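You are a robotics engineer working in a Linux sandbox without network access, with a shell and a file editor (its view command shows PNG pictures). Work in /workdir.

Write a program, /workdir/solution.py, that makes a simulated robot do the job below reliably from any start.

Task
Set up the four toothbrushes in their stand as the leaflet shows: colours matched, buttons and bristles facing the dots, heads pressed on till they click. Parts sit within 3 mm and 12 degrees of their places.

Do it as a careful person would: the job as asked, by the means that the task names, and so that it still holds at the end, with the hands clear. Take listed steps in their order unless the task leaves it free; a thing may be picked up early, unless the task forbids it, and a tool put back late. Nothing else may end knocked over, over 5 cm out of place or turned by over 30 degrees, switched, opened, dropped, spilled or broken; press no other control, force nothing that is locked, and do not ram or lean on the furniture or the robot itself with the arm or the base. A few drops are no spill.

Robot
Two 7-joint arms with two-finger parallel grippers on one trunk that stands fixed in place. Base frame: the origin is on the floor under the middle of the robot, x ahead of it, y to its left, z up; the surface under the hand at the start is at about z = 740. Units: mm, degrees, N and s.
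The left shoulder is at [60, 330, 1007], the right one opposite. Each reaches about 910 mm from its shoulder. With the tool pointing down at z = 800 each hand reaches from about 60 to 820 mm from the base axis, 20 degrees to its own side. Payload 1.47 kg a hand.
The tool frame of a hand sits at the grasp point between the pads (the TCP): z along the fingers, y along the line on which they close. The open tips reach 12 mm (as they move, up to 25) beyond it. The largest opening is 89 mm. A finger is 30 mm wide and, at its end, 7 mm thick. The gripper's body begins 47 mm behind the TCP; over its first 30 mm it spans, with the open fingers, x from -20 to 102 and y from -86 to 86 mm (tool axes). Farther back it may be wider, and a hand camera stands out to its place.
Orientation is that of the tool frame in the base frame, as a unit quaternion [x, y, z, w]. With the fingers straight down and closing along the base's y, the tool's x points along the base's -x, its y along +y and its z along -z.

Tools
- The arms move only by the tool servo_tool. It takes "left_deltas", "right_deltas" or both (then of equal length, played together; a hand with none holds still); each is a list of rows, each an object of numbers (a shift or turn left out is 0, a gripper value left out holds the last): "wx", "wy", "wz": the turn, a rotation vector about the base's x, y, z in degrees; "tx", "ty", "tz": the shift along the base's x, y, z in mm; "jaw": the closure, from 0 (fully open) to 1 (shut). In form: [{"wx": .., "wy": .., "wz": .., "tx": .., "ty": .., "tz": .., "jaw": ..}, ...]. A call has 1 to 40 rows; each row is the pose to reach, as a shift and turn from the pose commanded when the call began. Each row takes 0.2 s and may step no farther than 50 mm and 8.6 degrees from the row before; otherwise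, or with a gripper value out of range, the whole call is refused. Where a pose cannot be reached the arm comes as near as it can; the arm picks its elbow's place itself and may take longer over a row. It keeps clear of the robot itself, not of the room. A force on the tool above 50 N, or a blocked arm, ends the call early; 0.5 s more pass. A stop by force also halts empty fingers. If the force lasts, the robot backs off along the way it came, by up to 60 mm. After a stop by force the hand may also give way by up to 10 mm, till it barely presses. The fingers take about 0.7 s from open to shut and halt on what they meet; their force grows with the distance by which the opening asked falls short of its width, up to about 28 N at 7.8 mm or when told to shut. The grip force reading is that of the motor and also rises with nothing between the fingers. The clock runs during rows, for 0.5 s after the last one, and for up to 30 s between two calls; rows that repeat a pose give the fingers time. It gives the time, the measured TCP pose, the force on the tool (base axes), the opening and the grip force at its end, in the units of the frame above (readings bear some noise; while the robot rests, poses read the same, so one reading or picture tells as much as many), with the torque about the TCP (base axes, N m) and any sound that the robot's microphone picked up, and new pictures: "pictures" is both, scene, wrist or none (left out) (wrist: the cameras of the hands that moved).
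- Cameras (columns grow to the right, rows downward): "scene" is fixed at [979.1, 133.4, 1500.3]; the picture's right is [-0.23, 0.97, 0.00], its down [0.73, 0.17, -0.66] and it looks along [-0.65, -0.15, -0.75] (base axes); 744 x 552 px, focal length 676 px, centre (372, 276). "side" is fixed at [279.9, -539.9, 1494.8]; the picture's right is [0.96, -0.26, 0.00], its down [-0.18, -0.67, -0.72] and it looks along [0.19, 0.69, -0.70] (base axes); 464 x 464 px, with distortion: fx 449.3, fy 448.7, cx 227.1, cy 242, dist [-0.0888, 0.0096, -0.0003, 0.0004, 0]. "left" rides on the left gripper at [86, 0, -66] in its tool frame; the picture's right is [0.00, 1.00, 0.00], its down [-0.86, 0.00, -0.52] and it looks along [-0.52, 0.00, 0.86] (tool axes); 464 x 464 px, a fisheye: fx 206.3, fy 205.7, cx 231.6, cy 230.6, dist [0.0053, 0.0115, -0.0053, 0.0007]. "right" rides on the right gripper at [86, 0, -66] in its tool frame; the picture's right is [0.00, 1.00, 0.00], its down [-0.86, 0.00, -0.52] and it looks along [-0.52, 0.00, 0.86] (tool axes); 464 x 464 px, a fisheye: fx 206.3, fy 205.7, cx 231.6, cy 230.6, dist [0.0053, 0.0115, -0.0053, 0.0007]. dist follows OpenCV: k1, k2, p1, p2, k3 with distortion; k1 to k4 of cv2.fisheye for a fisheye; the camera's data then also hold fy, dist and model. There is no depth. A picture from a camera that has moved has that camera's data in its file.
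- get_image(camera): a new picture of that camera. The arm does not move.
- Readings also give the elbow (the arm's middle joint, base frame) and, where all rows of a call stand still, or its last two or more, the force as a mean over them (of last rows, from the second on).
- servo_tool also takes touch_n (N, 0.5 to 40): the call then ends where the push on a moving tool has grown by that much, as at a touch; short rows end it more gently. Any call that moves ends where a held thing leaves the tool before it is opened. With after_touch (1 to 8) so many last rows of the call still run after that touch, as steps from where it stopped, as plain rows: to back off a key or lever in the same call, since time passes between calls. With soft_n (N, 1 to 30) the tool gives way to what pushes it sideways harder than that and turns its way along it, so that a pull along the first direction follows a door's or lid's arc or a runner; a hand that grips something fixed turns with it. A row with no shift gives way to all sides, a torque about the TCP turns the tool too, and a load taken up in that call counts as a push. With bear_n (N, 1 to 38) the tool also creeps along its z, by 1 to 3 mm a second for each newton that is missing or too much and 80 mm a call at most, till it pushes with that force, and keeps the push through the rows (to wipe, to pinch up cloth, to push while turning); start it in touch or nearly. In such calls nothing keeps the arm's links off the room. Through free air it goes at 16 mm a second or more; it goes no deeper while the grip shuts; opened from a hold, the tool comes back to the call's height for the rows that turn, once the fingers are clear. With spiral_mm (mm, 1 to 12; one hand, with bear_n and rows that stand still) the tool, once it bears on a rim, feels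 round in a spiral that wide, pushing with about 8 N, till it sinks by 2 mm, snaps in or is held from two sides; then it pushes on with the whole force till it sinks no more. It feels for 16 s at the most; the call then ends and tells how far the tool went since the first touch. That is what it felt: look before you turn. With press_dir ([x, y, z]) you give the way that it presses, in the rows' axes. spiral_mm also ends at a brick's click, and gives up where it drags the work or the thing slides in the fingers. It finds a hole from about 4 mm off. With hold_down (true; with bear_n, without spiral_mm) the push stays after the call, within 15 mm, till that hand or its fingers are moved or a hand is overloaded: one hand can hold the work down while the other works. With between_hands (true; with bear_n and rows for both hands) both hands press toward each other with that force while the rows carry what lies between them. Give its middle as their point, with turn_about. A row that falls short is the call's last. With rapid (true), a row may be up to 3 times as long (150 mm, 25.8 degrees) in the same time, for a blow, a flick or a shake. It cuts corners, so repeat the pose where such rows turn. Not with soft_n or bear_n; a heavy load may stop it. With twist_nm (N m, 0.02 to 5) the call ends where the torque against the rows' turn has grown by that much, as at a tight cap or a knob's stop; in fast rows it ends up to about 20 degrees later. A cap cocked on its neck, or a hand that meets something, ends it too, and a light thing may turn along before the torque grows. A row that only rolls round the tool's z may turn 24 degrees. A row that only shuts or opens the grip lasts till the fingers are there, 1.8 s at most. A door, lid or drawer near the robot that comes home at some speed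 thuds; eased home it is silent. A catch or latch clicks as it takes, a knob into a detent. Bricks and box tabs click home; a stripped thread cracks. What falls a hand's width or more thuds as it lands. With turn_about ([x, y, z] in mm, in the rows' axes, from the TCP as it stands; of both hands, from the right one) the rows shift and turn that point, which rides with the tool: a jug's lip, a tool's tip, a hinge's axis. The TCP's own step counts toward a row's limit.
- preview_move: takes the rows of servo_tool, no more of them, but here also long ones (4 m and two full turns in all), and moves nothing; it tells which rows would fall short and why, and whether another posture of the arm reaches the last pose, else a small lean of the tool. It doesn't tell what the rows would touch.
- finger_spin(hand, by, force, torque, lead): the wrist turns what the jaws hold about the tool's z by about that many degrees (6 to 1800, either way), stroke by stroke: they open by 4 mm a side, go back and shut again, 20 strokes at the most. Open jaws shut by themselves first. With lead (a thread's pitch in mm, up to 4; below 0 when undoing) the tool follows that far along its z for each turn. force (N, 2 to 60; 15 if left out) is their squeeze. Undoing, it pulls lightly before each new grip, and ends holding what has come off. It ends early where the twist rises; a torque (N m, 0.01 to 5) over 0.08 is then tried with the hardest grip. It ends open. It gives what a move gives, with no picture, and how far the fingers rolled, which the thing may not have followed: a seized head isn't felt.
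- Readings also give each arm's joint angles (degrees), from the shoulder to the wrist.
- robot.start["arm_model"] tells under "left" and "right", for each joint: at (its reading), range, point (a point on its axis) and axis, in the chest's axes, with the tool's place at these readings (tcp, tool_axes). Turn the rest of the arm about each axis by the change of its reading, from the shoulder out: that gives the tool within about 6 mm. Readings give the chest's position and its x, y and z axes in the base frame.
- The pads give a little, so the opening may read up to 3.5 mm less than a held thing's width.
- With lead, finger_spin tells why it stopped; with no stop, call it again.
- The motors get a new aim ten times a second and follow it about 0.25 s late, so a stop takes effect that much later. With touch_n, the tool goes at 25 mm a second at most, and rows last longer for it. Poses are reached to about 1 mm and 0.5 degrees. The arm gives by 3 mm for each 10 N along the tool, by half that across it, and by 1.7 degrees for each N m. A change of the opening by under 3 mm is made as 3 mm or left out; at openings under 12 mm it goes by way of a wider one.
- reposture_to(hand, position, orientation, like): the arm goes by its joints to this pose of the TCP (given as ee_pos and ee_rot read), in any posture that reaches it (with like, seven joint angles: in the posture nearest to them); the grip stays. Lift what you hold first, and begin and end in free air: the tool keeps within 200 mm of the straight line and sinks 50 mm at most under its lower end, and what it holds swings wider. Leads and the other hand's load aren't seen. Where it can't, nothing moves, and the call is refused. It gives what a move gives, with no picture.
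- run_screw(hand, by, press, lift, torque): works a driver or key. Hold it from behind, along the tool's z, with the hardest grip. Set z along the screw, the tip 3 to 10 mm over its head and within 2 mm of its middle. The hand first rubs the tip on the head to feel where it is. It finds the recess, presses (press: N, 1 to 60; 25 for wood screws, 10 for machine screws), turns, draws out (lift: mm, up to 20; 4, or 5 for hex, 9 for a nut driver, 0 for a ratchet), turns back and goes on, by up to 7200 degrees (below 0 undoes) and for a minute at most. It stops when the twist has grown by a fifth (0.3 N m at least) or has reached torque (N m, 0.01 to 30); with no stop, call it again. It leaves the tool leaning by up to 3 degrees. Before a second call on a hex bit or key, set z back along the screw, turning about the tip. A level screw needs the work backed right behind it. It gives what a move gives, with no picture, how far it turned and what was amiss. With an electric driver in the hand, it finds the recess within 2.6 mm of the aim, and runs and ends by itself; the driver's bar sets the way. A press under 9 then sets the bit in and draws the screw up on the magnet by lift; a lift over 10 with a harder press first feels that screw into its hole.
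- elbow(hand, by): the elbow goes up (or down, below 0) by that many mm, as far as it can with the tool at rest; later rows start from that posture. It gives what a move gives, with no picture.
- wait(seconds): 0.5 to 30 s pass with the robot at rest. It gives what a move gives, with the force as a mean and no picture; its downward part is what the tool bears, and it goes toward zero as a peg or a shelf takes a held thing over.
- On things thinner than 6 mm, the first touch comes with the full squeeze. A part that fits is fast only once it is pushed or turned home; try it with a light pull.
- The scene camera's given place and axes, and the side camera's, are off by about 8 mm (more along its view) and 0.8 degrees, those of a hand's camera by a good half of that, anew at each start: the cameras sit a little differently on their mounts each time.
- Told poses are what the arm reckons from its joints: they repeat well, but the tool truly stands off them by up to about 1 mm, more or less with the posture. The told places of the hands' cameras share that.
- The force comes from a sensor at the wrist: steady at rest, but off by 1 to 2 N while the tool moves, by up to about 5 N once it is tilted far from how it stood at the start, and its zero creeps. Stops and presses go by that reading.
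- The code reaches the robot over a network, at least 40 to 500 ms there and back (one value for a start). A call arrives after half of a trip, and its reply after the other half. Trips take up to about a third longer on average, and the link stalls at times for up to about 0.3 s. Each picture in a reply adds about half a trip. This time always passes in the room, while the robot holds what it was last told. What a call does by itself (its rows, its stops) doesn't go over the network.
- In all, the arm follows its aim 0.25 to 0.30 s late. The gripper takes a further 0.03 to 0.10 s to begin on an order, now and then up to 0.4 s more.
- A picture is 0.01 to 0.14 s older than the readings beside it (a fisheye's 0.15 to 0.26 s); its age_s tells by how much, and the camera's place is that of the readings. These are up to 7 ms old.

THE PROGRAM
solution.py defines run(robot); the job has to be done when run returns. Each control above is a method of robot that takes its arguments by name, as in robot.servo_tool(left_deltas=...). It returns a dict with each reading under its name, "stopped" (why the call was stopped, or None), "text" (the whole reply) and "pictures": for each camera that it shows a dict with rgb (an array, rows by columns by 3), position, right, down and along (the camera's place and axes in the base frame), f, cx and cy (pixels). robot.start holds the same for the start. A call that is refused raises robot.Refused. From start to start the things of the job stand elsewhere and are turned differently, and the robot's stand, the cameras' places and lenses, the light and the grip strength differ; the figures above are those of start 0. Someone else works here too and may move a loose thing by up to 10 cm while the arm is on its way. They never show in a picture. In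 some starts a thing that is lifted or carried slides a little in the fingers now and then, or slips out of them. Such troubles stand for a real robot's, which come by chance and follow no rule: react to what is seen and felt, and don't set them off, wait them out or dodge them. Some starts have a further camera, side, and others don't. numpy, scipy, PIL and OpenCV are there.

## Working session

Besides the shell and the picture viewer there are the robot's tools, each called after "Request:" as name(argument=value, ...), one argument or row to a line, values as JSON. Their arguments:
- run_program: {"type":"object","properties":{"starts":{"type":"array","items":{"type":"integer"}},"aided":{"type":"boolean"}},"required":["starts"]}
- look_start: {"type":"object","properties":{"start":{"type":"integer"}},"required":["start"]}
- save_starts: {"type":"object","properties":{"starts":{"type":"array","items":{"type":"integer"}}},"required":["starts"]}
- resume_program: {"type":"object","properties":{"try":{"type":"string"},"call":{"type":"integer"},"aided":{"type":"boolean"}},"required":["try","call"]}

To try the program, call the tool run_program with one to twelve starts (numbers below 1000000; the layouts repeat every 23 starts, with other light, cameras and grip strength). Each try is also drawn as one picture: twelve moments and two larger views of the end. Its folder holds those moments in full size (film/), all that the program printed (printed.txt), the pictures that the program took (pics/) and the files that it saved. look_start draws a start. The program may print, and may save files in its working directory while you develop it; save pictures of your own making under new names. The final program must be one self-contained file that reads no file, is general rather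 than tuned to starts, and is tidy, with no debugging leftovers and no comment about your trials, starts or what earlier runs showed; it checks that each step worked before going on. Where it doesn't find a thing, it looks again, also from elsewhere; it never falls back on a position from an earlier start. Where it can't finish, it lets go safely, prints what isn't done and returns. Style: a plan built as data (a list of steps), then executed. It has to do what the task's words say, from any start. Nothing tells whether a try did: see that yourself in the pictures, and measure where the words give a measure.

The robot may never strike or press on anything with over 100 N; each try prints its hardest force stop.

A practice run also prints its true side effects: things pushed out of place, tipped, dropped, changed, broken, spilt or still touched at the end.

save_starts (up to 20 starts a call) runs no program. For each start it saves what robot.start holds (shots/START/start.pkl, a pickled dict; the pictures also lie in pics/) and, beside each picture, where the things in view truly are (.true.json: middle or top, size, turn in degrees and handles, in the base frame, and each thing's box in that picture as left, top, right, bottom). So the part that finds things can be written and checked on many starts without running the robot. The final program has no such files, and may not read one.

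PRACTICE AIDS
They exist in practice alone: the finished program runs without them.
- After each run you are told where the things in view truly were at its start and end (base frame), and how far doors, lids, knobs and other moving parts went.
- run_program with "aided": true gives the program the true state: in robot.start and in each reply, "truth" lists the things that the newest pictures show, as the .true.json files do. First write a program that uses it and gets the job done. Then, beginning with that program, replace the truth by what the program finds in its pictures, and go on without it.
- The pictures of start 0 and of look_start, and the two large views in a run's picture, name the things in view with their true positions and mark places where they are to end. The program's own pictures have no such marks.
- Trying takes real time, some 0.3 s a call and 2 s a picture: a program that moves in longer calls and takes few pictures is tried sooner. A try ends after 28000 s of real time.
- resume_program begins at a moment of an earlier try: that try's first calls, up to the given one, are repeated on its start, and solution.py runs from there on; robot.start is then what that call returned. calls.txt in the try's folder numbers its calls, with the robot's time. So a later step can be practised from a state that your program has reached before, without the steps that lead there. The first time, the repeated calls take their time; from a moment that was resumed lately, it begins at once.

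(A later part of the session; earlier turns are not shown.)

View /workdir/v/a.png

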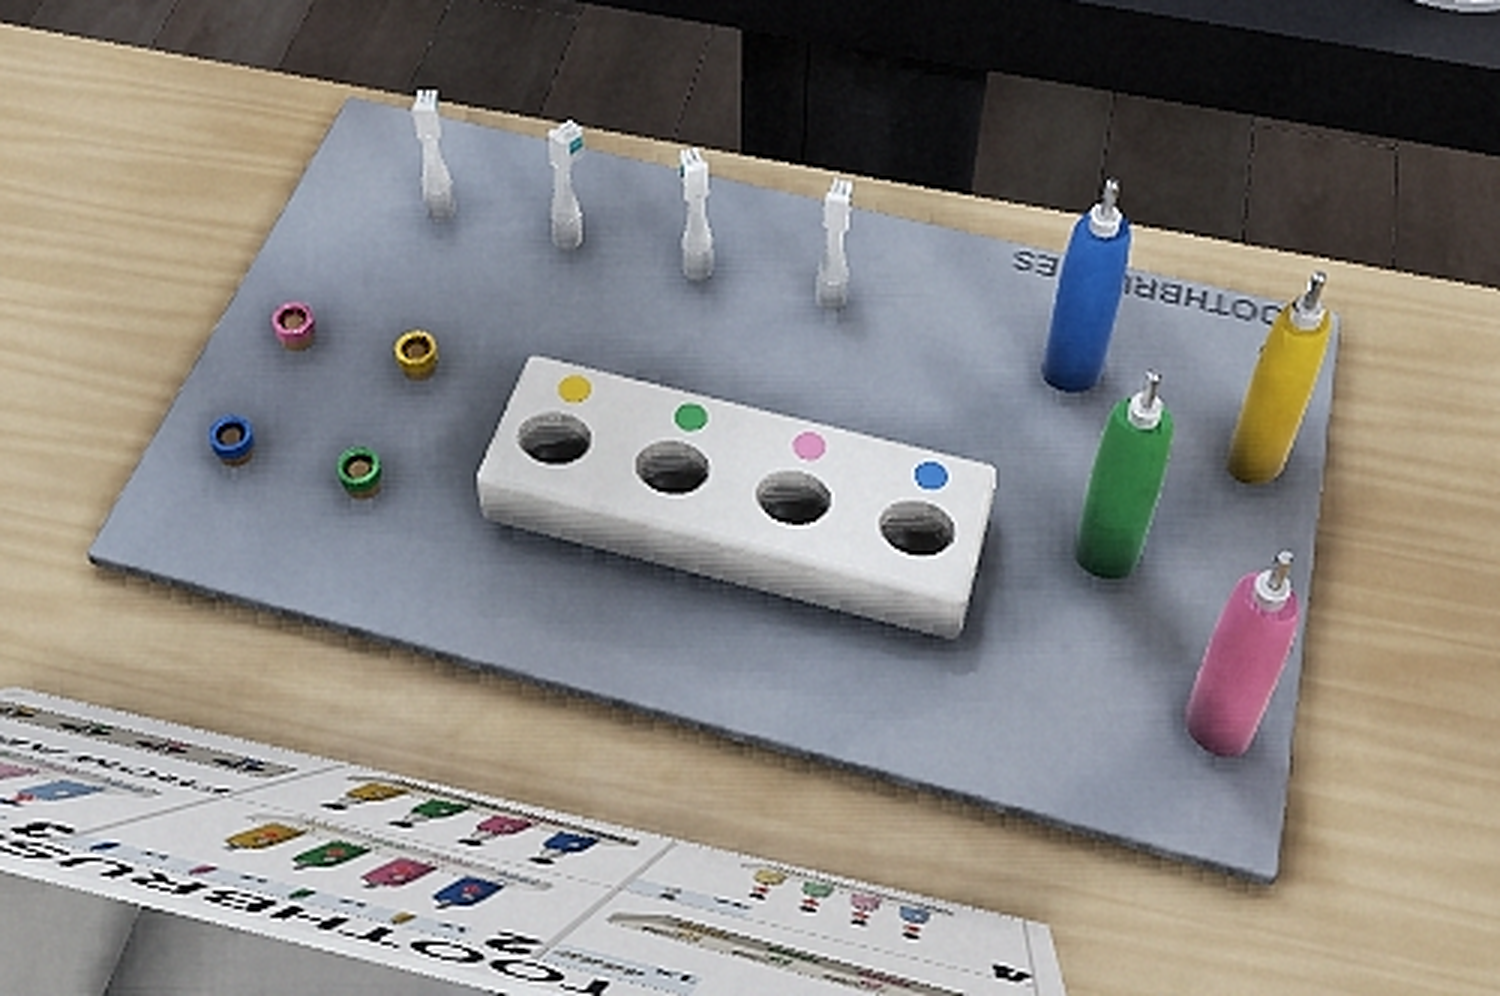

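View /workdir/v/b.png

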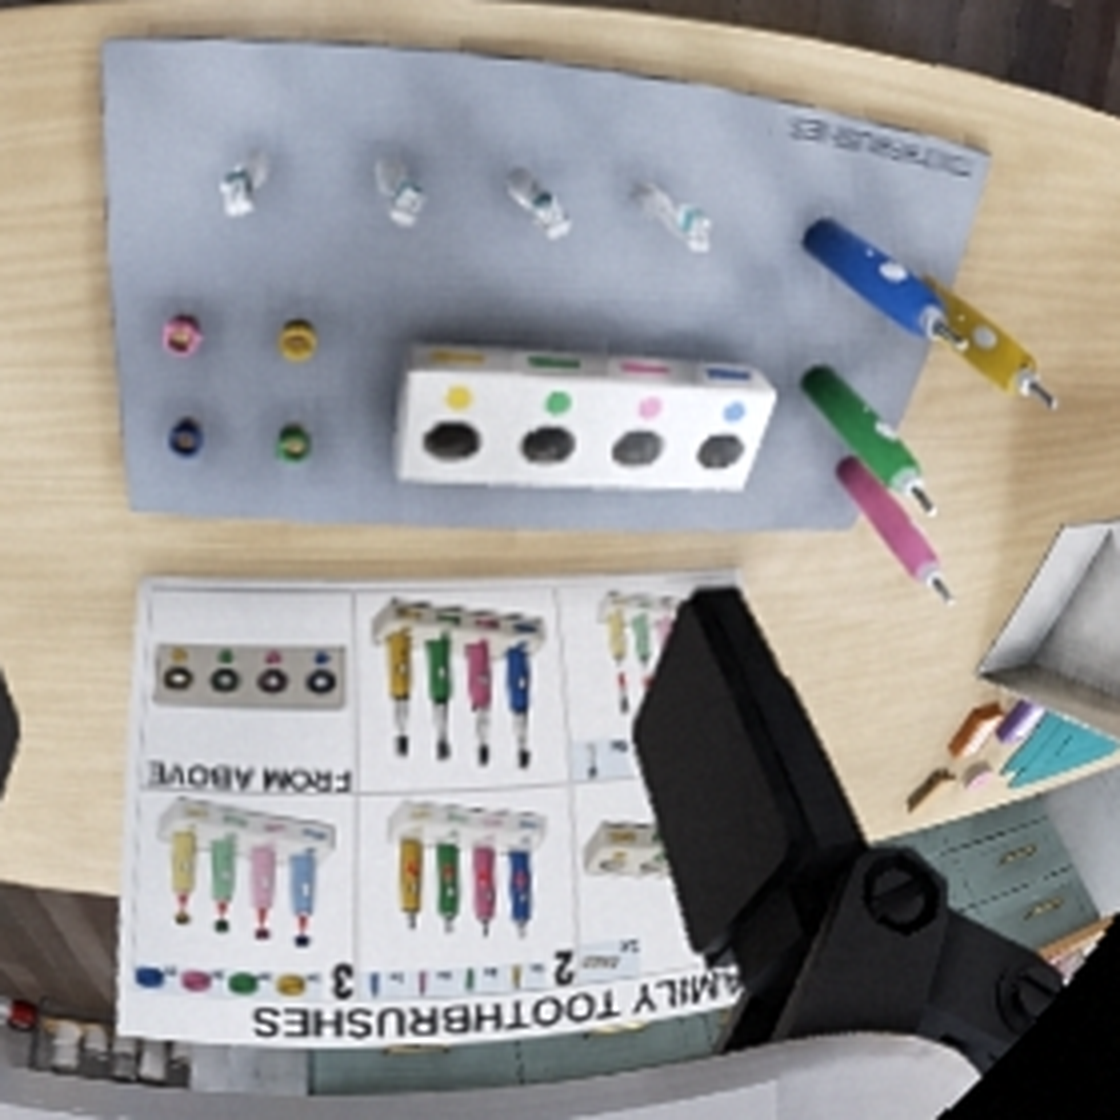

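View /workdir/v/c.png

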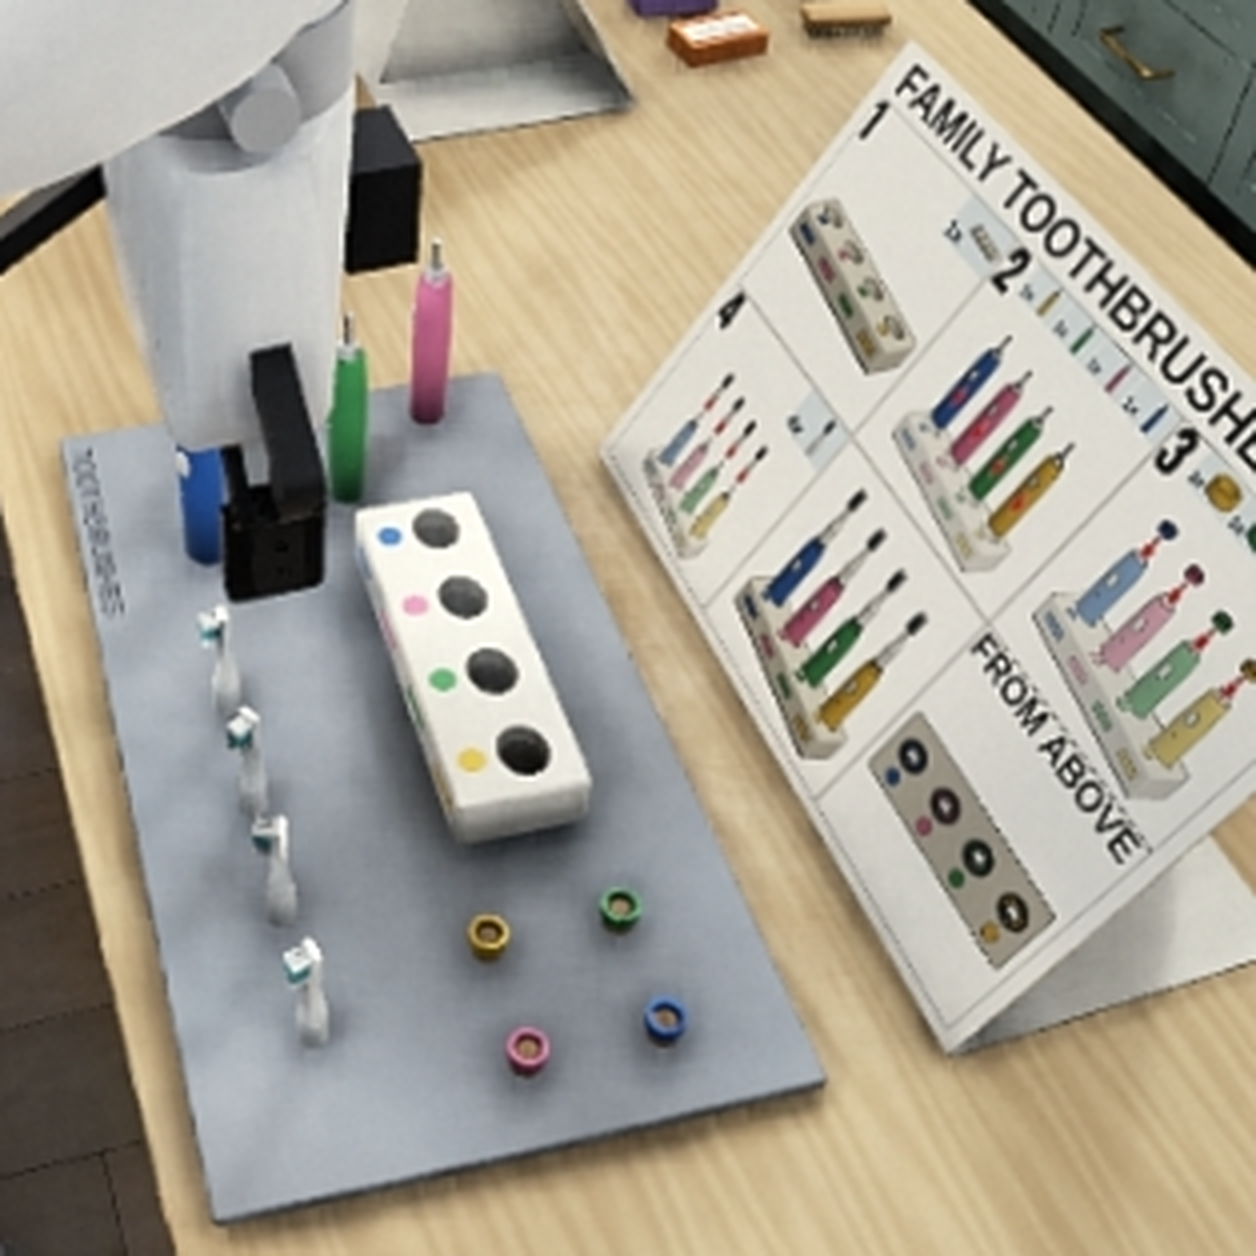

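```bash
cd /workdir; python3 -c "
import json,glob,pickle
for s in range(23):
    T={}
    for c in ['scene','left','right','side']:
        try: t=json.load(open(f'shots/{s}/pics/000_{c}.true.json'))
        except: continue
        for x in t['things']: T[(x['name'],tuple(x['centre']))]=x
    st=pickle.load(open(f'shots/{s}/start.pkl','rb'));P=st['pictures']
    print('---',s,st['left_ee_pos'],st['right_ee_pos'],st['chest position'],list(P), P['scene']['position'],P['scene']['f'],P['scene']['rgb'].shape,P['left']['f'],P['left']['rgb'].shape,P['left'].get('model'))
    for k in sorted(T): x=T[k]; print('  ',x['name'],x['centre'],x['size'],x['yaw'],x['foot_top_z'])
" > v/all.txt; head -95 v/all.txt; grep -- --- v/all.txt; grep stand v/all.txt; grep board v/all.txt
```

```text
--- 0 [359.5, 154.6, 1086.3] [374.6, -111.3, 1082.8] [-0.2, -0.1, 1007.1] ['scene', 'right', 'left', 'side'] [ 979.1  133.4 1500.3] 676.5 (552, 744, 3) 206.3 (464, 464, 3) fisheye
   blue marker ring [544.0, -189.0, 764.0] [17.0, 18.0, 8.0] -93.0 [760.0, 768.0]
   blue toothbrush handle [417.0, 162.0, 818.0] [28.0, 23.0, 132.0] -68.0 [752.0, 884.0]
   green marker ring [547.0, -130.0, 764.0] [17.0, 18.0, 8.0] -93.0 [760.0, 768.0]
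   green toothbrush handle [508.0, 188.0, 818.0] [28.0, 23.0, 132.0] -93.0 [752.0, 884.0]
   grey work board [480.0, 24.0, 753.0] [500.0, 280.0, 26.0] -93.0 [740.0, 766.0]
   new brush head [389.0, -147.0, 789.0] [14.0, 18.0, 75.0] -78.0 [752.0, 827.0]
   new brush head [393.0, -81.0, 789.0] [14.0, 18.0, 75.0] -118.0 [752.0, 827.0]
   new brush head [396.0, -18.0, 789.0] [14.0, 18.0, 75.0] -58.0 [752.0, 827.0]
   new brush head [399.0, 48.0, 789.0] [14.0, 18.0, 75.0] -93.0 [752.0, 827.0]
   pink marker ring [479.0, -186.0, 764.0] [17.0, 18.0, 8.0] -93.0 [760.0, 768.0]
   pink toothbrush handle [576.0, 240.0, 818.0] [28.0, 23.0, 132.0] -123.0 [752.0, 884.0]
   toothbrush stand [525.0, 32.0, 770.0] [208.0, 68.0, 36.0] -93.0 [752.0, 788.0]
   yellow marker ring [482.0, -126.0, 764.0] [17.0, 18.0, 8.0] -93.0 [760.0, 768.0]
   yellow toothbrush handle [446.0, 246.0, 818.0] [28.0, 23.0, 132.0] -43.0 [752.0, 884.0]
--- 1 [376.4, 109.3, 1090.7] [399.8, -232.7, 1080.0] [-0.2, -0.1, 1007.0] ['scene', 'right', 'left', 'side'] [ 494.6  638.4 1435.1] 758.3 (552, 744, 3) 206.3 (464, 464, 3) fisheye
   blue marker ring [725.0, -223.0, 764.0] [17.0, 18.0, 8.0] -88.0 [760.0, 768.0]
   blue toothbrush handle [568.0, 117.0, 818.0] [28.0, 23.0, 132.0] -63.0 [752.0, 884.0]
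   green marker ring [723.0, -163.0, 764.0] [17.0, 18.0, 8.0] -88.0 [760.0, 768.0]
   green toothbrush handle [656.0, 150.0, 818.0] [28.0, 23.0, 132.0] -88.0 [752.0, 884.0]
   new brush head [560.0, 2.0, 789.0] [14.0, 18.0, 75.0] -88.0 [752.0, 827.0]
   new brush head [562.0, -65.0, 789.0] [14.0, 18.0, 75.0] -53.0 [752.0, 827.0]
   new brush head [565.0, -127.0, 789.0] [14.0, 18.0, 75.0] -113.0 [752.0, 827.0]
   new brush head [567.0, -194.0, 789.0] [14.0, 18.0, 75.0] -73.0 [752.0, 827.0]
   pink marker ring [660.0, -225.0, 764.0] [17.0, 18.0, 8.0] -88.0 [760.0, 768.0]
   pink toothbrush handle [719.0, 208.0, 818.0] [28.0, 23.0, 132.0] -118.0 [752.0, 884.0]
   toothbrush stand [695.0, -47.0, 770.0] [208.0, 68.0, 36.0] 149.0 [752.0, 788.0]
   yellow marker ring [658.0, -165.0, 764.0] [17.0, 18.0, 8.0] -88.0 [760.0, 768.0]
   yellow toothbrush handle [589.0, 203.0, 818.0] [28.0, 23.0, 132.0] -38.0 [752.0, 884.0]
--- 2 [431.2, 168.1, 1025.2] [404.9, -223.6, 1082.0] [-0.1, 0.0, 1006.9] ['scene', 'right', 'left', 'side'] [ 471.8  525.8 1529.2] 758.3 (552, 744, 3) 206.3 (464, 464, 3) fisheye
   blue marker ring [645.0, -233.0, 764.0] [17.0, 18.0, 8.0] -96.0 [760.0, 768.0]
   blue toothbrush handle [539.0, 126.0, 818.0] [28.0, 23.0, 132.0] -71.0 [752.0, 884.0]
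   green marker ring [652.0, -173.0, 764.0] [17.0, 18.0, 8.0] -96.0 [760.0, 768.0]
   green toothbrush handle [632.0, 146.0, 818.0] [28.0, 23.0, 132.0] -96.0 [752.0, 884.0]
   grey work board [594.0, -16.0, 753.0] [500.0, 280.0, 26.0] -96.0 [740.0, 766.0]
   new brush head [493.0, -181.0, 789.0] [14.0, 18.0, 75.0] -81.0 [752.0, 827.0]
   new brush head [500.0, -115.0, 789.0] [14.0, 18.0, 75.0] -121.0 [752.0, 827.0]
   new brush head [507.0, -53.0, 789.0] [14.0, 18.0, 75.0] -61.0 [752.0, 827.0]
   new brush head [514.0, 13.0, 789.0] [14.0, 18.0, 75.0] -96.0 [752.0, 827.0]
   pink marker ring [580.0, -226.0, 764.0] [17.0, 18.0, 8.0] -96.0 [760.0, 768.0]
   pink toothbrush handle [702.0, 193.0, 818.0] [28.0, 23.0, 132.0] -126.0 [752.0, 884.0]
   toothbrush stand [634.0, -41.0, 770.0] [208.0, 68.0, 36.0] -133.0 [752.0, 788.0]
   yellow marker ring [587.0, -166.0, 764.0] [17.0, 18.0, 8.0] -96.0 [760.0, 768.0]
   yellow toothbrush handle [573.0, 208.0, 818.0] [28.0, 23.0, 132.0] -46.0 [752.0, 884.0]
--- 3 [410.2, 214.2, 1068.8] [481.1, -114.9, 1002.7] [-0.0, -0.1, 1007.0] ['scene', 'right', 'left', 'side'] [ 201.2  698.8 1325. ] 758.3 (552, 744, 3) 206.3 (464, 464, 3) fisheye
   blue marker ring [629.0, -143.0, 764.0] [17.0, 18.0, 8.0] -93.0 [760.0, 768.0]
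   blue toothbrush handle [502.0, 209.0, 818.0] [28.0, 23.0, 132.0] -68.0 [752.0, 884.0]
   green marker ring [632.0, -83.0, 764.0] [17.0, 18.0, 8.0] -93.0 [760.0, 768.0]
   green toothbrush handle [593.0, 234.0, 818.0] [28.0, 23.0, 132.0] -93.0 [752.0, 884.0]
   grey work board [565.0, 70.0, 753.0] [500.0, 280.0, 26.0] -93.0 [740.0, 766.0]
   new brush head [474.0, -101.0, 789.0] [14.0, 18.0, 75.0] -78.0 [752.0, 827.0]
   new brush head [477.0, -35.0, 789.0] [14.0, 18.0, 75.0] -118.0 [752.0, 827.0]
   new brush head [481.0, 28.0, 789.0] [14.0, 18.0, 75.0] -58.0 [752.0, 827.0]
   new brush head [484.0, 94.0, 789.0] [14.0, 18.0, 75.0] -93.0 [752.0, 827.0]
   pink marker ring [564.0, -140.0, 764.0] [17.0, 18.0, 8.0] -93.0 [760.0, 768.0]
   pink toothbrush handle [661.0, 286.0, 818.0] [28.0, 23.0, 132.0] -123.0 [752.0, 884.0]
   toothbrush stand [619.0, 92.0, 770.0] [208.0, 68.0, 36.0] 55.0 [752.0, 788.0]
   yellow marker ring [567.0, -80.0, 764.0] [17.0, 18.0, 8.0] -93.0 [760.0, 768.0]
   yellow toothbrush handle [531.0, 292.0, 818.0] [28.0, 23.0, 132.0] -43.0 [752.0, 884.0]
--- 4 [453.7, 91.2, 1015.7] [381.8, -261.8, 1059.8] [0.1, -0.1, 1007.0] ['scene', 'right', 'left', 'side'] [ 881.6 -386.8 1597.4] 613.2 (552, 744, 3) 206.3 (464, 464, 3) fisheye
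   blue marker ring [632.0, -266.0, 764.0] [17.0, 18.0, 8.0] -90.0 [760.0, 768.0]
   blue toothbrush handle [484.0, 78.0, 818.0] [28.0, 23.0, 132.0] -65.0 [752.0, 884.0]
   green marker ring [631.0, -206.0, 764.0] [17.0, 18.0, 8.0] -90.0 [760.0, 768.0]
   green toothbrush handle [574.0, 108.0, 818.0] [28.0, 23.0, 132.0] -90.0 [752.0, 884.0]
   grey work board [555.0, -57.0, 753.0] [500.0, 280.0, 26.0] -90.0 [740.0, 766.0]
   new brush head [473.0, -38.0, 789.0] [14.0, 18.0, 75.0] -90.0 [752.0, 827.0]
   new brush head [474.0, -167.0, 789.0] [14.0, 18.0, 75.0] -115.0 [752.0, 827.0]
   new brush head [474.0, -104.0, 789.0] [14.0, 18.0, 75.0] -55.0 [752.0, 827.0]
   new brush head [475.0, -233.0, 789.0] [14.0, 18.0, 75.0] -75.0 [752.0, 827.0]
   pink marker ring [567.0, -267.0, 764.0] [17.0, 18.0, 8.0] -90.0 [760.0, 768.0]
   pink toothbrush handle [638.0, 164.0, 818.0] [28.0, 23.0, 132.0] -120.0 [752.0, 884.0]
   toothbrush stand [600.0, -46.0, 770.0] [208.0, 68.0, 36.0] -90.0 [752.0, 788.0]
   yellow marker ring [566.0, -207.0, 764.0] [17.0, 18.0, 8.0] -90.0 [760.0, 768.0]
   yellow toothbrush handle [508.0, 163.0, 818.0] [28.0, 23.0, 132.0] -40.0 [752.0, 884.0]
--- 5 [399.2, 235.2, 1079.4] [382.0, -85.8, 1108.2] [0.0, -0.1, 1007.0] ['scene', 'right', 'left', 'side'] [ 378.9 -415.5 1569.2] 714.1 (552, 744, 3) 206.3 (464, 464, 3) fisheye
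   blue marker ring [658.0, -131.0, 764.0] [17.0, 18.0, 8.0] -89.0 [760.0, 768.0]
   blue toothbrush handle [509.0, 212.0, 818.0] [28.0, 23.0, 132.0] -64.0 [752.0, 884.0]
   green marker ring [657.0, -71.0, 764.0] [17.0, 18.0, 8.0] -89.0 [760.0, 768.0]
   green toothbrush handle [599.0, 243.0, 818.0] [28.0, 23.0, 132.0] -89.0 [752.0, 884.0]
   grey work board [581.0, 78.0, 753.0] [500.0, 280.0, 26.0] -89.0 [740.0, 766.0]
   new brush head [498.0, 97.0, 789.0] [14.0, 18.0, 75.0] -89.0 [752.0, 827.0]
   new brush head [499.0, 31.0, 789.0] [14.0, 18.0, 75.0] -54.0 [752.0, 827.0]
   new brush head [500.0, -98.0, 789.0] [14.0, 18.0, 75.0] -74.0 [752.0, 827.0]
   new brush head [500.0, -32.0, 789.0] [14.0, 18.0, 75.0] -114.0 [752.0, 827.0]
   pink marker ring [593.0, -132.0, 764.0] [17.0, 18.0, 8.0] -89.0 [760.0, 768.0]
   pink toothbrush handle [663.0, 299.0, 818.0] [28.0, 23.0, 132.0] -119.0 [752.0, 884.0]
   toothbrush stand [613.0, 78.0, 770.0] [208.0, 68.0, 36.0] -124.0 [752.0, 788.0]
   yellow marker ring [592.0, -72.0, 764.0] [17.0, 18.0, 8.0] -89.0 [760.0, 768.0]
   yellow toothbrush handle [533.0, 297.0, 818.0] [28.0, 23.0, 132.0] -39.0 [752.0, 884.0]
--- 6 [355.2, 164.9, 1097.1] [424.6, -184.5, 1016.2] [-0.2, 0.0, 1007.1] ['scene', 'right', 'left', 'side'] [ 222.   618.4 1413.8] 758.3 (552, 744, 3) 206.3 (464, 464, 3) fisheye
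   blue marker ring [616.0, -184.0, 764.0] [17.0, 18.0, 8.0] -87.0 [760.0, 768.0]
   blue toothbrush handle [453.0, 153.0, 818.0] [28.0, 23.0, 132.0] -62.0 [752.0, 884.0]
   green marker ring [613.0, -125.0, 764.0] [17.0, 18.0, 8.0] -87.0 [760.0, 768.0]
   green toothbrush handle [542.0, 187.0, 818.0] [28.0, 23.0, 132.0] -87.0 [752.0, 884.0]
   grey work board [530.0, 22.0, 753.0] [500.0, 280.0, 26.0] -87.0 [740.0, 766.0]
--- 0 [359.5, 154.6, 1086.3] [374.6, -111.3, 1082.8] [-0.2, -0.1, 1007.1] ['scene', 'right', 'left', 'side'] [ 979.1  133.4 1500.3] 676.5 (552, 744, 3) 206.3 (464, 464, 3) fisheye
--- 1 [376.4, 109.3, 1090.7] [399.8, -232.7, 1080.0] [-0.2, -0.1, 1007.0] ['scene', 'right', 'left', 'side'] [ 494.6  638.4 1435.1] 758.3 (552, 744, 3) 206.3 (464, 464, 3) fisheye
--- 2 [431.2, 168.1, 1025.2] [404.9, -223.6, 1082.0] [-0.1, 0.0, 1006.9] ['scene', 'right', 'left', 'side'] [ 471.8  525.8 1529.2] 758.3 (552, 744, 3) 206.3 (464, 464, 3) fisheye
--- 3 [410.2, 214.2, 1068.8] [481.1, -114.9, 1002.7] [-0.0, -0.1, 1007.0] ['scene', 'right', 'left', 'side'] [ 201.2  698.8 1325. ] 758.3 (552, 744, 3) 206.3 (464, 464, 3) fisheye
--- 4 [453.7, 91.2, 1015.7] [381.8, -261.8, 1059.8] [0.1, -0.1, 1007.0] ['scene', 'right', 'left', 'side'] [ 881.6 -386.8 1597.4] 613.2 (552, 744, 3) 206.3 (464, 464, 3) fisheye
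--- 5 [399.2, 235.2, 1079.4] [382.0, -85.8, 1108.2] [0.0, -0.1, 1007.0] ['scene', 'right', 'left', 'side'] [ 378.9 -415.5 1569.2] 714.1 (552, 744, 3) 206.3 (464, 464, 3) fisheye
--- 6 [355.2, 164.9, 1097.1] [424.6, -184.5, 1016.2] [-0.2, 0.0, 1007.1] ['scene', 'right', 'left', 'side'] [ 222.   618.4 1413.8] 758.3 (552, 744, 3) 206.3 (464, 464, 3) fisheye
--- 7 [442.0, 138.0, 1059.8] [394.4, -241.2, 1110.5] [0.1, -0.0, 1006.9] ['scene', 'right', 'left', 'side'] [ 493.3 -539.3 1570.4] 696.2 (552, 744, 3) 206.3 (464, 464, 3) fisheye
--- 8 [445.8, 124.3, 1052.3] [495.4, -241.2, 1009.5] [0.1, -0.0, 1007.1] ['scene', 'right', 'left', 'side'] [ 451.   577.8 1492. ] 731.6 (552, 744, 3) 206.3 (464, 464, 3) fisheye
--- 9 [420.8, 192.5, 1039.2] [379.0, -99.5, 1071.3] [-0.0, 0.1, 1007.0] ['scene', 'right', 'left', 'side'] [1023.  -164.8 1457.1] 624.3 (552, 744, 3) 206.3 (464, 464, 3) fisheye
--- 10 [376.3, 108.6, 1103.3] [417.8, -199.3, 1042.7] [0.2, -0.1, 1006.9] ['scene', 'right', 'left', 'side'] [ 412.9  495.5 1566.5] 737.0 (552, 744, 3) 206.3 (464, 464, 3) fisheye
--- 11 [375.2, 111.9, 1092.4] [342.7, -189.3, 1111.6] [-0.0, 0.1, 1007.0] ['scene', 'right', 'left', 'side'] [ 318.4 -615.7 1500.2] 718.0 (552, 744, 3) 206.3 (464, 464, 3) fisheye
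--- 12 [404.5, 223.7, 1076.7] [379.3, -96.7, 1103.8] [-0.0, -0.1, 1006.9] ['scene', 'right', 'left', 'side'] [ 406.1 -591.2 1456. ] 706.2 (552, 744, 3) 206.3 (464, 464, 3) fisheye
--- 13 [375.0, 112.2, 1094.1] [435.1, -288.0, 1040.9] [-0.0, -0.1, 1007.1] ['scene', 'right', 'left', 'side'] [ 271.3 -787.9 1361.4] 758.3 (552, 744, 3) 206.3 (464, 464, 3) fisheye
--- 14 [443.1, 134.1, 1029.3] [371.5, -125.0, 1072.2] [0.1, -0.1, 1006.9] ['scene', 'right', 'left', 'side'] [ 261.  -564.1 1446.2] 693.6 (552, 744, 3) 206.3 (464, 464, 3) fisheye
--- 15 [381.3, 90.5, 1093.0] [355.4, -164.6, 1094.4] [-0.0, -0.1, 1006.8] ['scene', 'right', 'left', 'side'] [ 428.7  518.6 1491.3] 747.0 (552, 744, 3) 206.3 (464, 464, 3) fisheye
--- 16 [365.4, 140.8, 1109.0] [362.3, -147.7, 1091.8] [-0.1, 0.1, 1007.0] ['scene', 'right', 'left', 'side'] [ 127.   614.3 1356.2] 758.3 (552, 744, 3) 206.3 (464, 464, 3) fisheye
--- 17 [421.2, 191.7, 1076.0] [412.9, -209.8, 1022.5] [0.0, 0.1, 1006.9] ['scene', 'right', 'left', 'side'] [ 407.9  653.7 1417.2] 742.7 (552, 744, 3) 206.3 (464, 464, 3) fisheye
--- 18 [409.2, 216.8, 1024.6] [456.3, -76.3, 1006.0] [-0.1, -0.1, 1007.1] ['scene', 'right', 'left', 'side'] [ 712.8  480.6 1635.3] 758.3 (552, 744, 3) 206.3 (464, 464, 3) fisheye
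--- 19 [404.9, 533.8, 1059.8] [375.3, -271.1, 1073.4] [0.0, -0.0, 1006.9] ['scene', 'right', 'left', 'side'] [ 238.8 -653.8 1386.4] 734.2 (552, 744, 3) 206.3 (464, 464, 3) fisheye
--- 20 [385.3, 72.1, 1058.9] [389.9, -247.8, 1060.3] [0.1, 0.2, 1007.1] ['scene', 'right', 'left', 'side'] [ 379.5  530.  1391.1] 758.3 (552, 744, 3) 206.3 (464, 464, 3) fisheye
--- 21 [428.5, 173.5, 1055.4] [463.2, -272.0, 1006.2] [0.1, -0.1, 1006.9] ['scene', 'right', 'left', 'side'] [1042.6 -364.1 1355.5] 654.6 (552, 744, 3) 206.3 (464, 464, 3) fisheye
--- 22 [459.2, 657.1, 1059.5] [394.9, -241.5, 1057.1] [-0.0, 0.0, 1007.0] ['scene', 'right', 'left', 'side'] [ 418.9 -378.7 1715.7] 758.3 (552, 744, 3) 206.3 (464, 464, 3) fisheye
   toothbrush stand [525.0, 32.0, 770.0] [208.0, 68.0, 36.0] -93.0 [752.0, 788.0]
   toothbrush stand [695.0, -47.0, 770.0] [208.0, 68.0, 36.0] 149.0 [752.0, 788.0]
   toothbrush stand [634.0, -41.0, 770.0] [208.0, 68.0, 36.0] -133.0 [752.0, 788.0]
   toothbrush stand [619.0, 92.0, 770.0] [208.0, 68.0, 36.0] 55.0 [752.0, 788.0]
   toothbrush stand [600.0, -46.0, 770.0] [208.0, 68.0, 36.0] -90.0 [752.0, 788.0]
   toothbrush stand [613.0, 78.0, 770.0] [208.0, 68.0, 36.0] -124.0 [752.0, 788.0]
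   toothbrush stand [575.0, 34.0, 770.0] [208.0, 68.0, 36.0] -87.0 [752.0, 788.0]
   toothbrush stand [693.0, -34.0, 770.0] [208.0, 68.0, 36.0] -85.0 [752.0, 788.0]
   toothbrush stand [636.0, -7.0, 770.0] [208.0, 68.0, 36.0] -85.0 [752.0, 788.0]
   toothbrush stand [558.0, 78.0, 770.0] [208.0, 68.0, 36.0] -92.0 [752.0, 788.0]
   toothbrush stand [619.0, -24.0, 770.0] [208.0, 68.0, 36.0] 42.0 [752.0, 788.0]
   toothbrush stand [589.0, -23.0, 770.0] [208.0, 68.0, 36.0] -52.0 [752.0, 788.0]
   toothbrush stand [545.0, 56.0, 770.0] [208.0, 68.0, 36.0] -92.0 [752.0, 788.0]
   toothbrush stand [555.0, -83.0, 770.0] [208.0, 68.0, 36.0] 140.0 [752.0, 788.0]
   toothbrush stand [565.0, 10.0, 770.0] [208.0, 68.0, 36.0] -90.0 [752.0, 788.0]
   toothbrush stand [614.0, -65.0, 770.0] [208.0, 68.0, 36.0] 91.0 [752.0, 788.0]
   toothbrush stand [523.0, -23.0, 770.0] [208.0, 68.0, 36.0] 85.0 [752.0, 788.0]
   toothbrush stand [593.0, 30.0, 770.0] [208.0, 68.0, 36.0] -88.0 [752.0, 788.0]
   toothbrush stand [553.0, 53.0, 770.0] [208.0, 68.0, 36.0] 146.0 [752.0, 788.0]
   toothbrush stand [685.0, -122.0, 770.0] [208.0, 68.0, 36.0] -89.0 [752.0, 788.0]
   toothbrush stand [613.0, -135.0, 770.0] [208.0, 68.0, 36.0] -54.0 [752.0, 788.0]
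   toothbrush stand [563.0, -44.0, 770.0] [208.0, 68.0, 36.0] 135.0 [752.0, 788.0]
   toothbrush stand [690.0, -18.0, 770.0] [208.0, 68.0, 36.0] -85.0 [752.0, 788.0]
   grey work board [480.0, 24.0, 753.0] [500.0, 280.0, 26.0] -93.0 [740.0, 766.0]
   grey work board [594.0, -16.0, 753.0] [500.0, 280.0, 26.0] -96.0 [740.0, 766.0]
   grey work board [565.0, 70.0, 753.0] [500.0, 280.0, 26.0] -93.0 [740.0, 766.0]
   grey work board [555.0, -57.0, 753.0] [500.0, 280.0, 26.0] -90.0 [740.0, 766.0]
   grey work board [581.0, 78.0, 753.0] [500.0, 280.0, 26.0] -89.0 [740.0, 766.0]
   grey work board [530.0, 22.0, 753.0] [500.0, 280.0, 26.0] -87.0 [740.0, 766.0]
   grey work board [649.0, -48.0, 753.0] [500.0, 280.0, 26.0] -85.0 [740.0, 766.0]
   grey work board [592.0, -22.0, 753.0] [500.0, 280.0, 26.0] -85.0 [740.0, 766.0]
   grey work board [513.0, 70.0, 753.0] [500.0, 280.0, 26.0] -92.0 [740.0, 766.0]
   grey work board [578.0, -17.0, 753.0] [500.0, 280.0, 26.0] -93.0 [740.0, 766.0]
   grey work board [545.0, -46.0, 753.0] [500.0, 280.0, 26.0] -86.0 [740.0, 766.0]
   grey work board [500.0, 47.0, 753.0] [500.0, 280.0, 26.0] -92.0 [740.0, 766.0]
   grey work board [499.0, -77.0, 753.0] [500.0, 280.0, 26.0] -88.0 [740.0, 766.0]
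   grey work board [520.0, 0.0, 753.0] [500.0, 280.0, 26.0] -90.0 [740.0, 766.0]
   grey work board [582.0, -51.0, 753.0] [500.0, 280.0, 26.0] -91.0 [740.0, 766.0]
   grey work board [525.0, -19.0, 753.0] [500.0, 280.0, 26.0] -88.0 [740.0, 766.0]
   grey work board [548.0, 18.0, 753.0] [500.0, 280.0, 26.0] -88.0 [740.0, 766.0]
   grey work board [506.0, 101.0, 753.0] [500.0, 280.0, 26.0] -93.0 [740.0, 766.0]
   grey work board [554.0, -121.0, 753.0] [500.0, 280.0, 26.0] -89.0 [740.0, 766.0]
   grey work board [506.0, -43.0, 753.0] [500.0, 280.0, 26.0] -90.0 [740.0, 766.0]
```

```bash
cd /workdir; python3 -c "
from PIL import Image
for k in range(2):
    W=Image.new('RGB',(4*496,3*368))
    for i in range(12):
        s=k*12+i
        if s>22: continue
        W.paste(Image.open(f'shots/{s}/pics/000_scene.png').resize((496,368),Image.LANCZOS),((i%4)*496,(i//4)*368))
    W.save(f'v/m{k}.png')
"
```

```text
(no output)
```

View /workdir/v/m0.png

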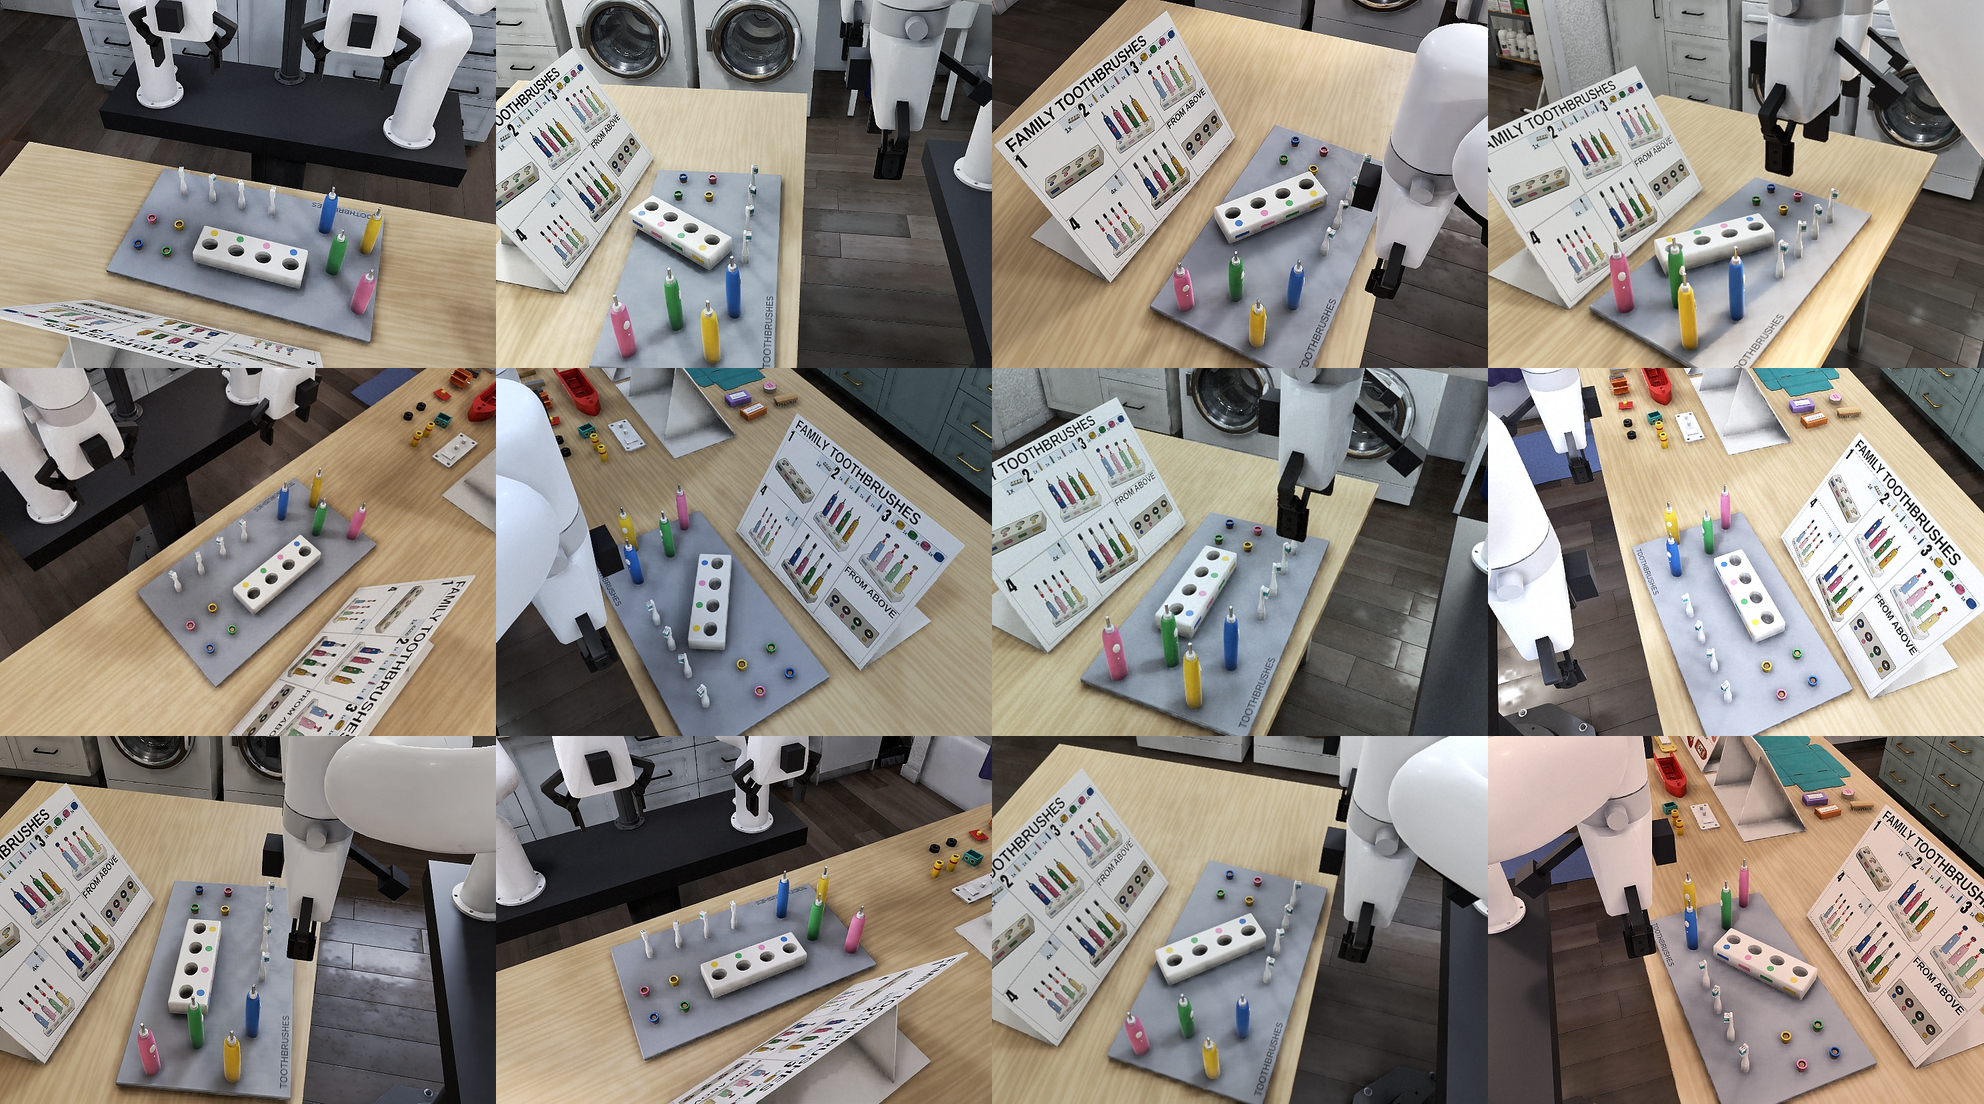

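View /workdir/v/m1.png

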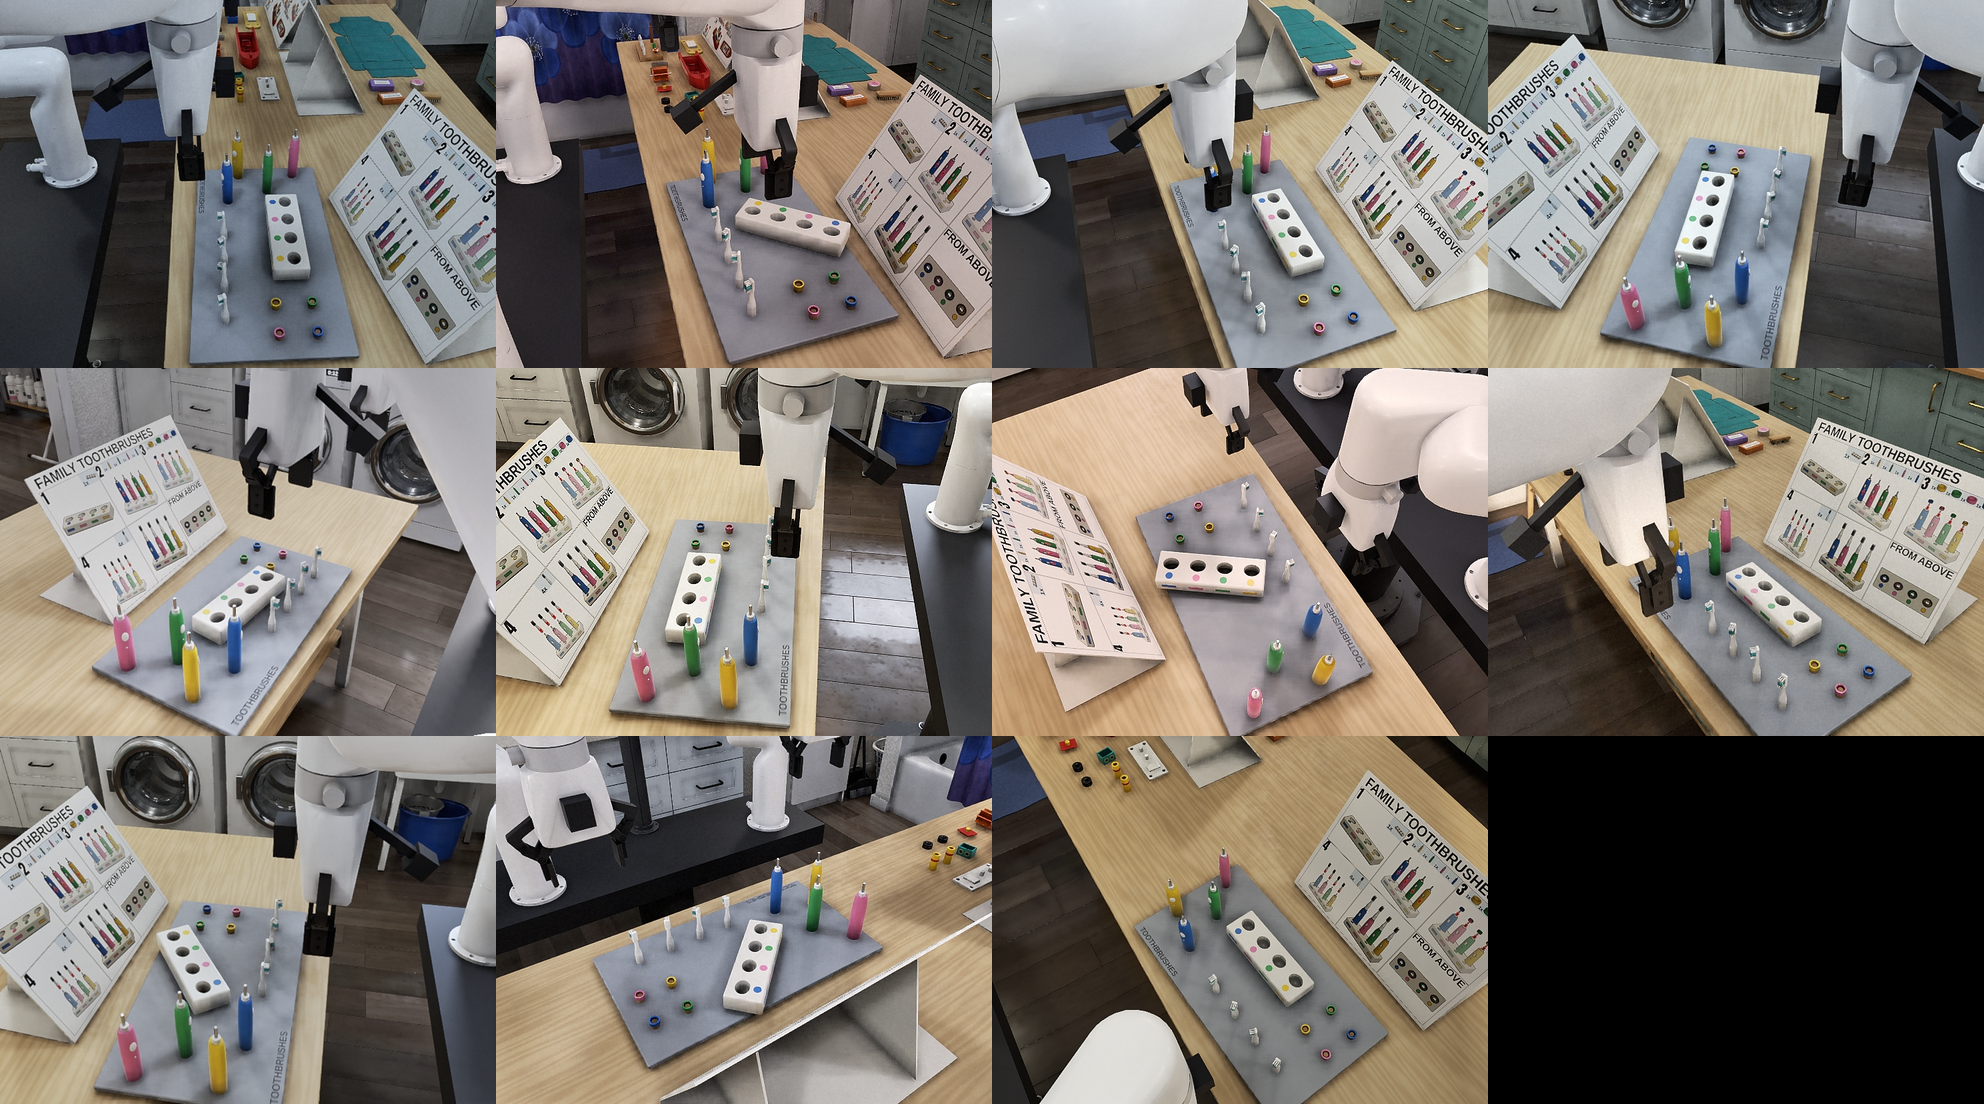

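```bash
cd /workdir; mkdir -p dev; cat > dev/base.py <<'EOF'
import numpy as np, pickle
from scipy.spatial.transform import Rotation as Rot
R0=np.array([[-1.,0,0],[0,1,0],[0,0,-1]])
def ori(yaw,pitch=0): return Rot.from_euler('z',yaw,degrees=True).as_matrix()@Rot.from_euler('y',-pitch,degrees=True).as_matrix()@R0
CAM=np.array([86.,0,-66])
class H:
    def __init__(s,robot):
        s.r=robot; s.last=robot.start; s.log=[]
        s.cmd={h:(np.array(robot.start[h+'_ee_pos']),Rot.from_quat(robot.start[h+'_ee_rot']).as_matrix()) for h in('left','right')}
    def rows(s,h,p,R,step=40,jaw=None,n=None):
        p0,Ra=s.cmd[h]; d=np.array(p,float)-p0; w=Rot.from_matrix(R@Ra.T).as_rotvec(degrees=True)
        n=n or max(1,int(np.ceil(max(np.linalg.norm(d)/step,np.linalg.norm(w)/8))))
        rows=[dict(zip(('tx','ty','tz','wx','wy','wz'),map(float,np.r_[d,w]*(i+1)/n))) for i in range(n)]
        if jaw is not None:
            for r in rows: r['jaw']=jaw
        return rows
    def go(s,h,p,R=None,step=40,jaw=None,hold=1,tag=None,n=None,**k):
        if R is None: R=s.cmd[h][1]
        rows=s.rows(h,p,R,step,jaw,n); rows+=[rows[-1]]*hold
        o=s.r.servo_tool(**{h+'_deltas':rows},**k); s.last=o
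        pm=np.array(o[h+'_ee_pos'])
        if o['stopped'] or np.linalg.norm(pm-p)>4 or 'bear_n' in k or 'soft_n' in k: s.cmd[h]=(pm,Rot.from_quat(o[h+'_ee_rot']).as_matrix())
        else: s.cmd[h]=(np.array(p,float),R)
        print(tag or '',h,'t',o['t'],'want',np.round(p,1),'got',pm,'rot',o[h+'_ee_rot'],'F',o[h+'_wrist_force'],'gap',o[h+'_finger_gap'],o[h+'_gripper_force'],'stop',o['stopped'],'q',o[h+'_joint angles'])
        s.log.append((tag,o))
        return o
    def cam(s,h,c,yaw,pitch,**k):
        R=ori(yaw,pitch); return s.go(h,np.array(c)-R@CAM,R,pictures='wrist',**k)
    def save(s): pickle.dump(s.log,open('log.pkl','wb'))
EOF
cat > dev/e1.py <<'EOF'
def run(robot):
    h=H(robot)
    print(robot.start.keys()); print(robot.start['truth'])
    print([a for a in dir(robot) if not a.startswith('_')])
    o=robot.preview_move(left_deltas=[dict(tx=500,tz=-200)]); print(o)
    o=h.cam('left',[340,162,930],0,15,tag='handle front'); print(o['text']); print(o.keys())
    h.cam('left',[360,162,900],0,35,tag='handle front low')
    h.cam('left',[360,162,1000],0,0,tag='up')
    h.cam('left',[440,190,990],0,0,tag='handles top')
    h.go('left',[400,330,1080],ori(0))
    h.cam('right',[330,-81,900],0,0,tag='heads')
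    h.cam('right',[330,-81,840],0,30,tag='heads low')
    h.cam('right',[330,-81,950],0,0,tag='heads')
    h.cam('right',[393,-50,925],0,0,tag='heads top')
    h.cam('right',[440,-156,900],0,0,tag='rings',jaw=0.8)
    h.cam('right',[500,-156,860],0,0,tag='rings')
    h.cam('right',[470,-20,930],0,0,tag='stand')
    h.cam('right',[480,10,890],0,0,tag='stand',jaw=0)
    h.cam('right',[560,-100,1000],0,35,tag='leaflet')
    h.save()
EOF
cat dev/base.py dev/e1.py > solution.py
```

```text
(no output)
```

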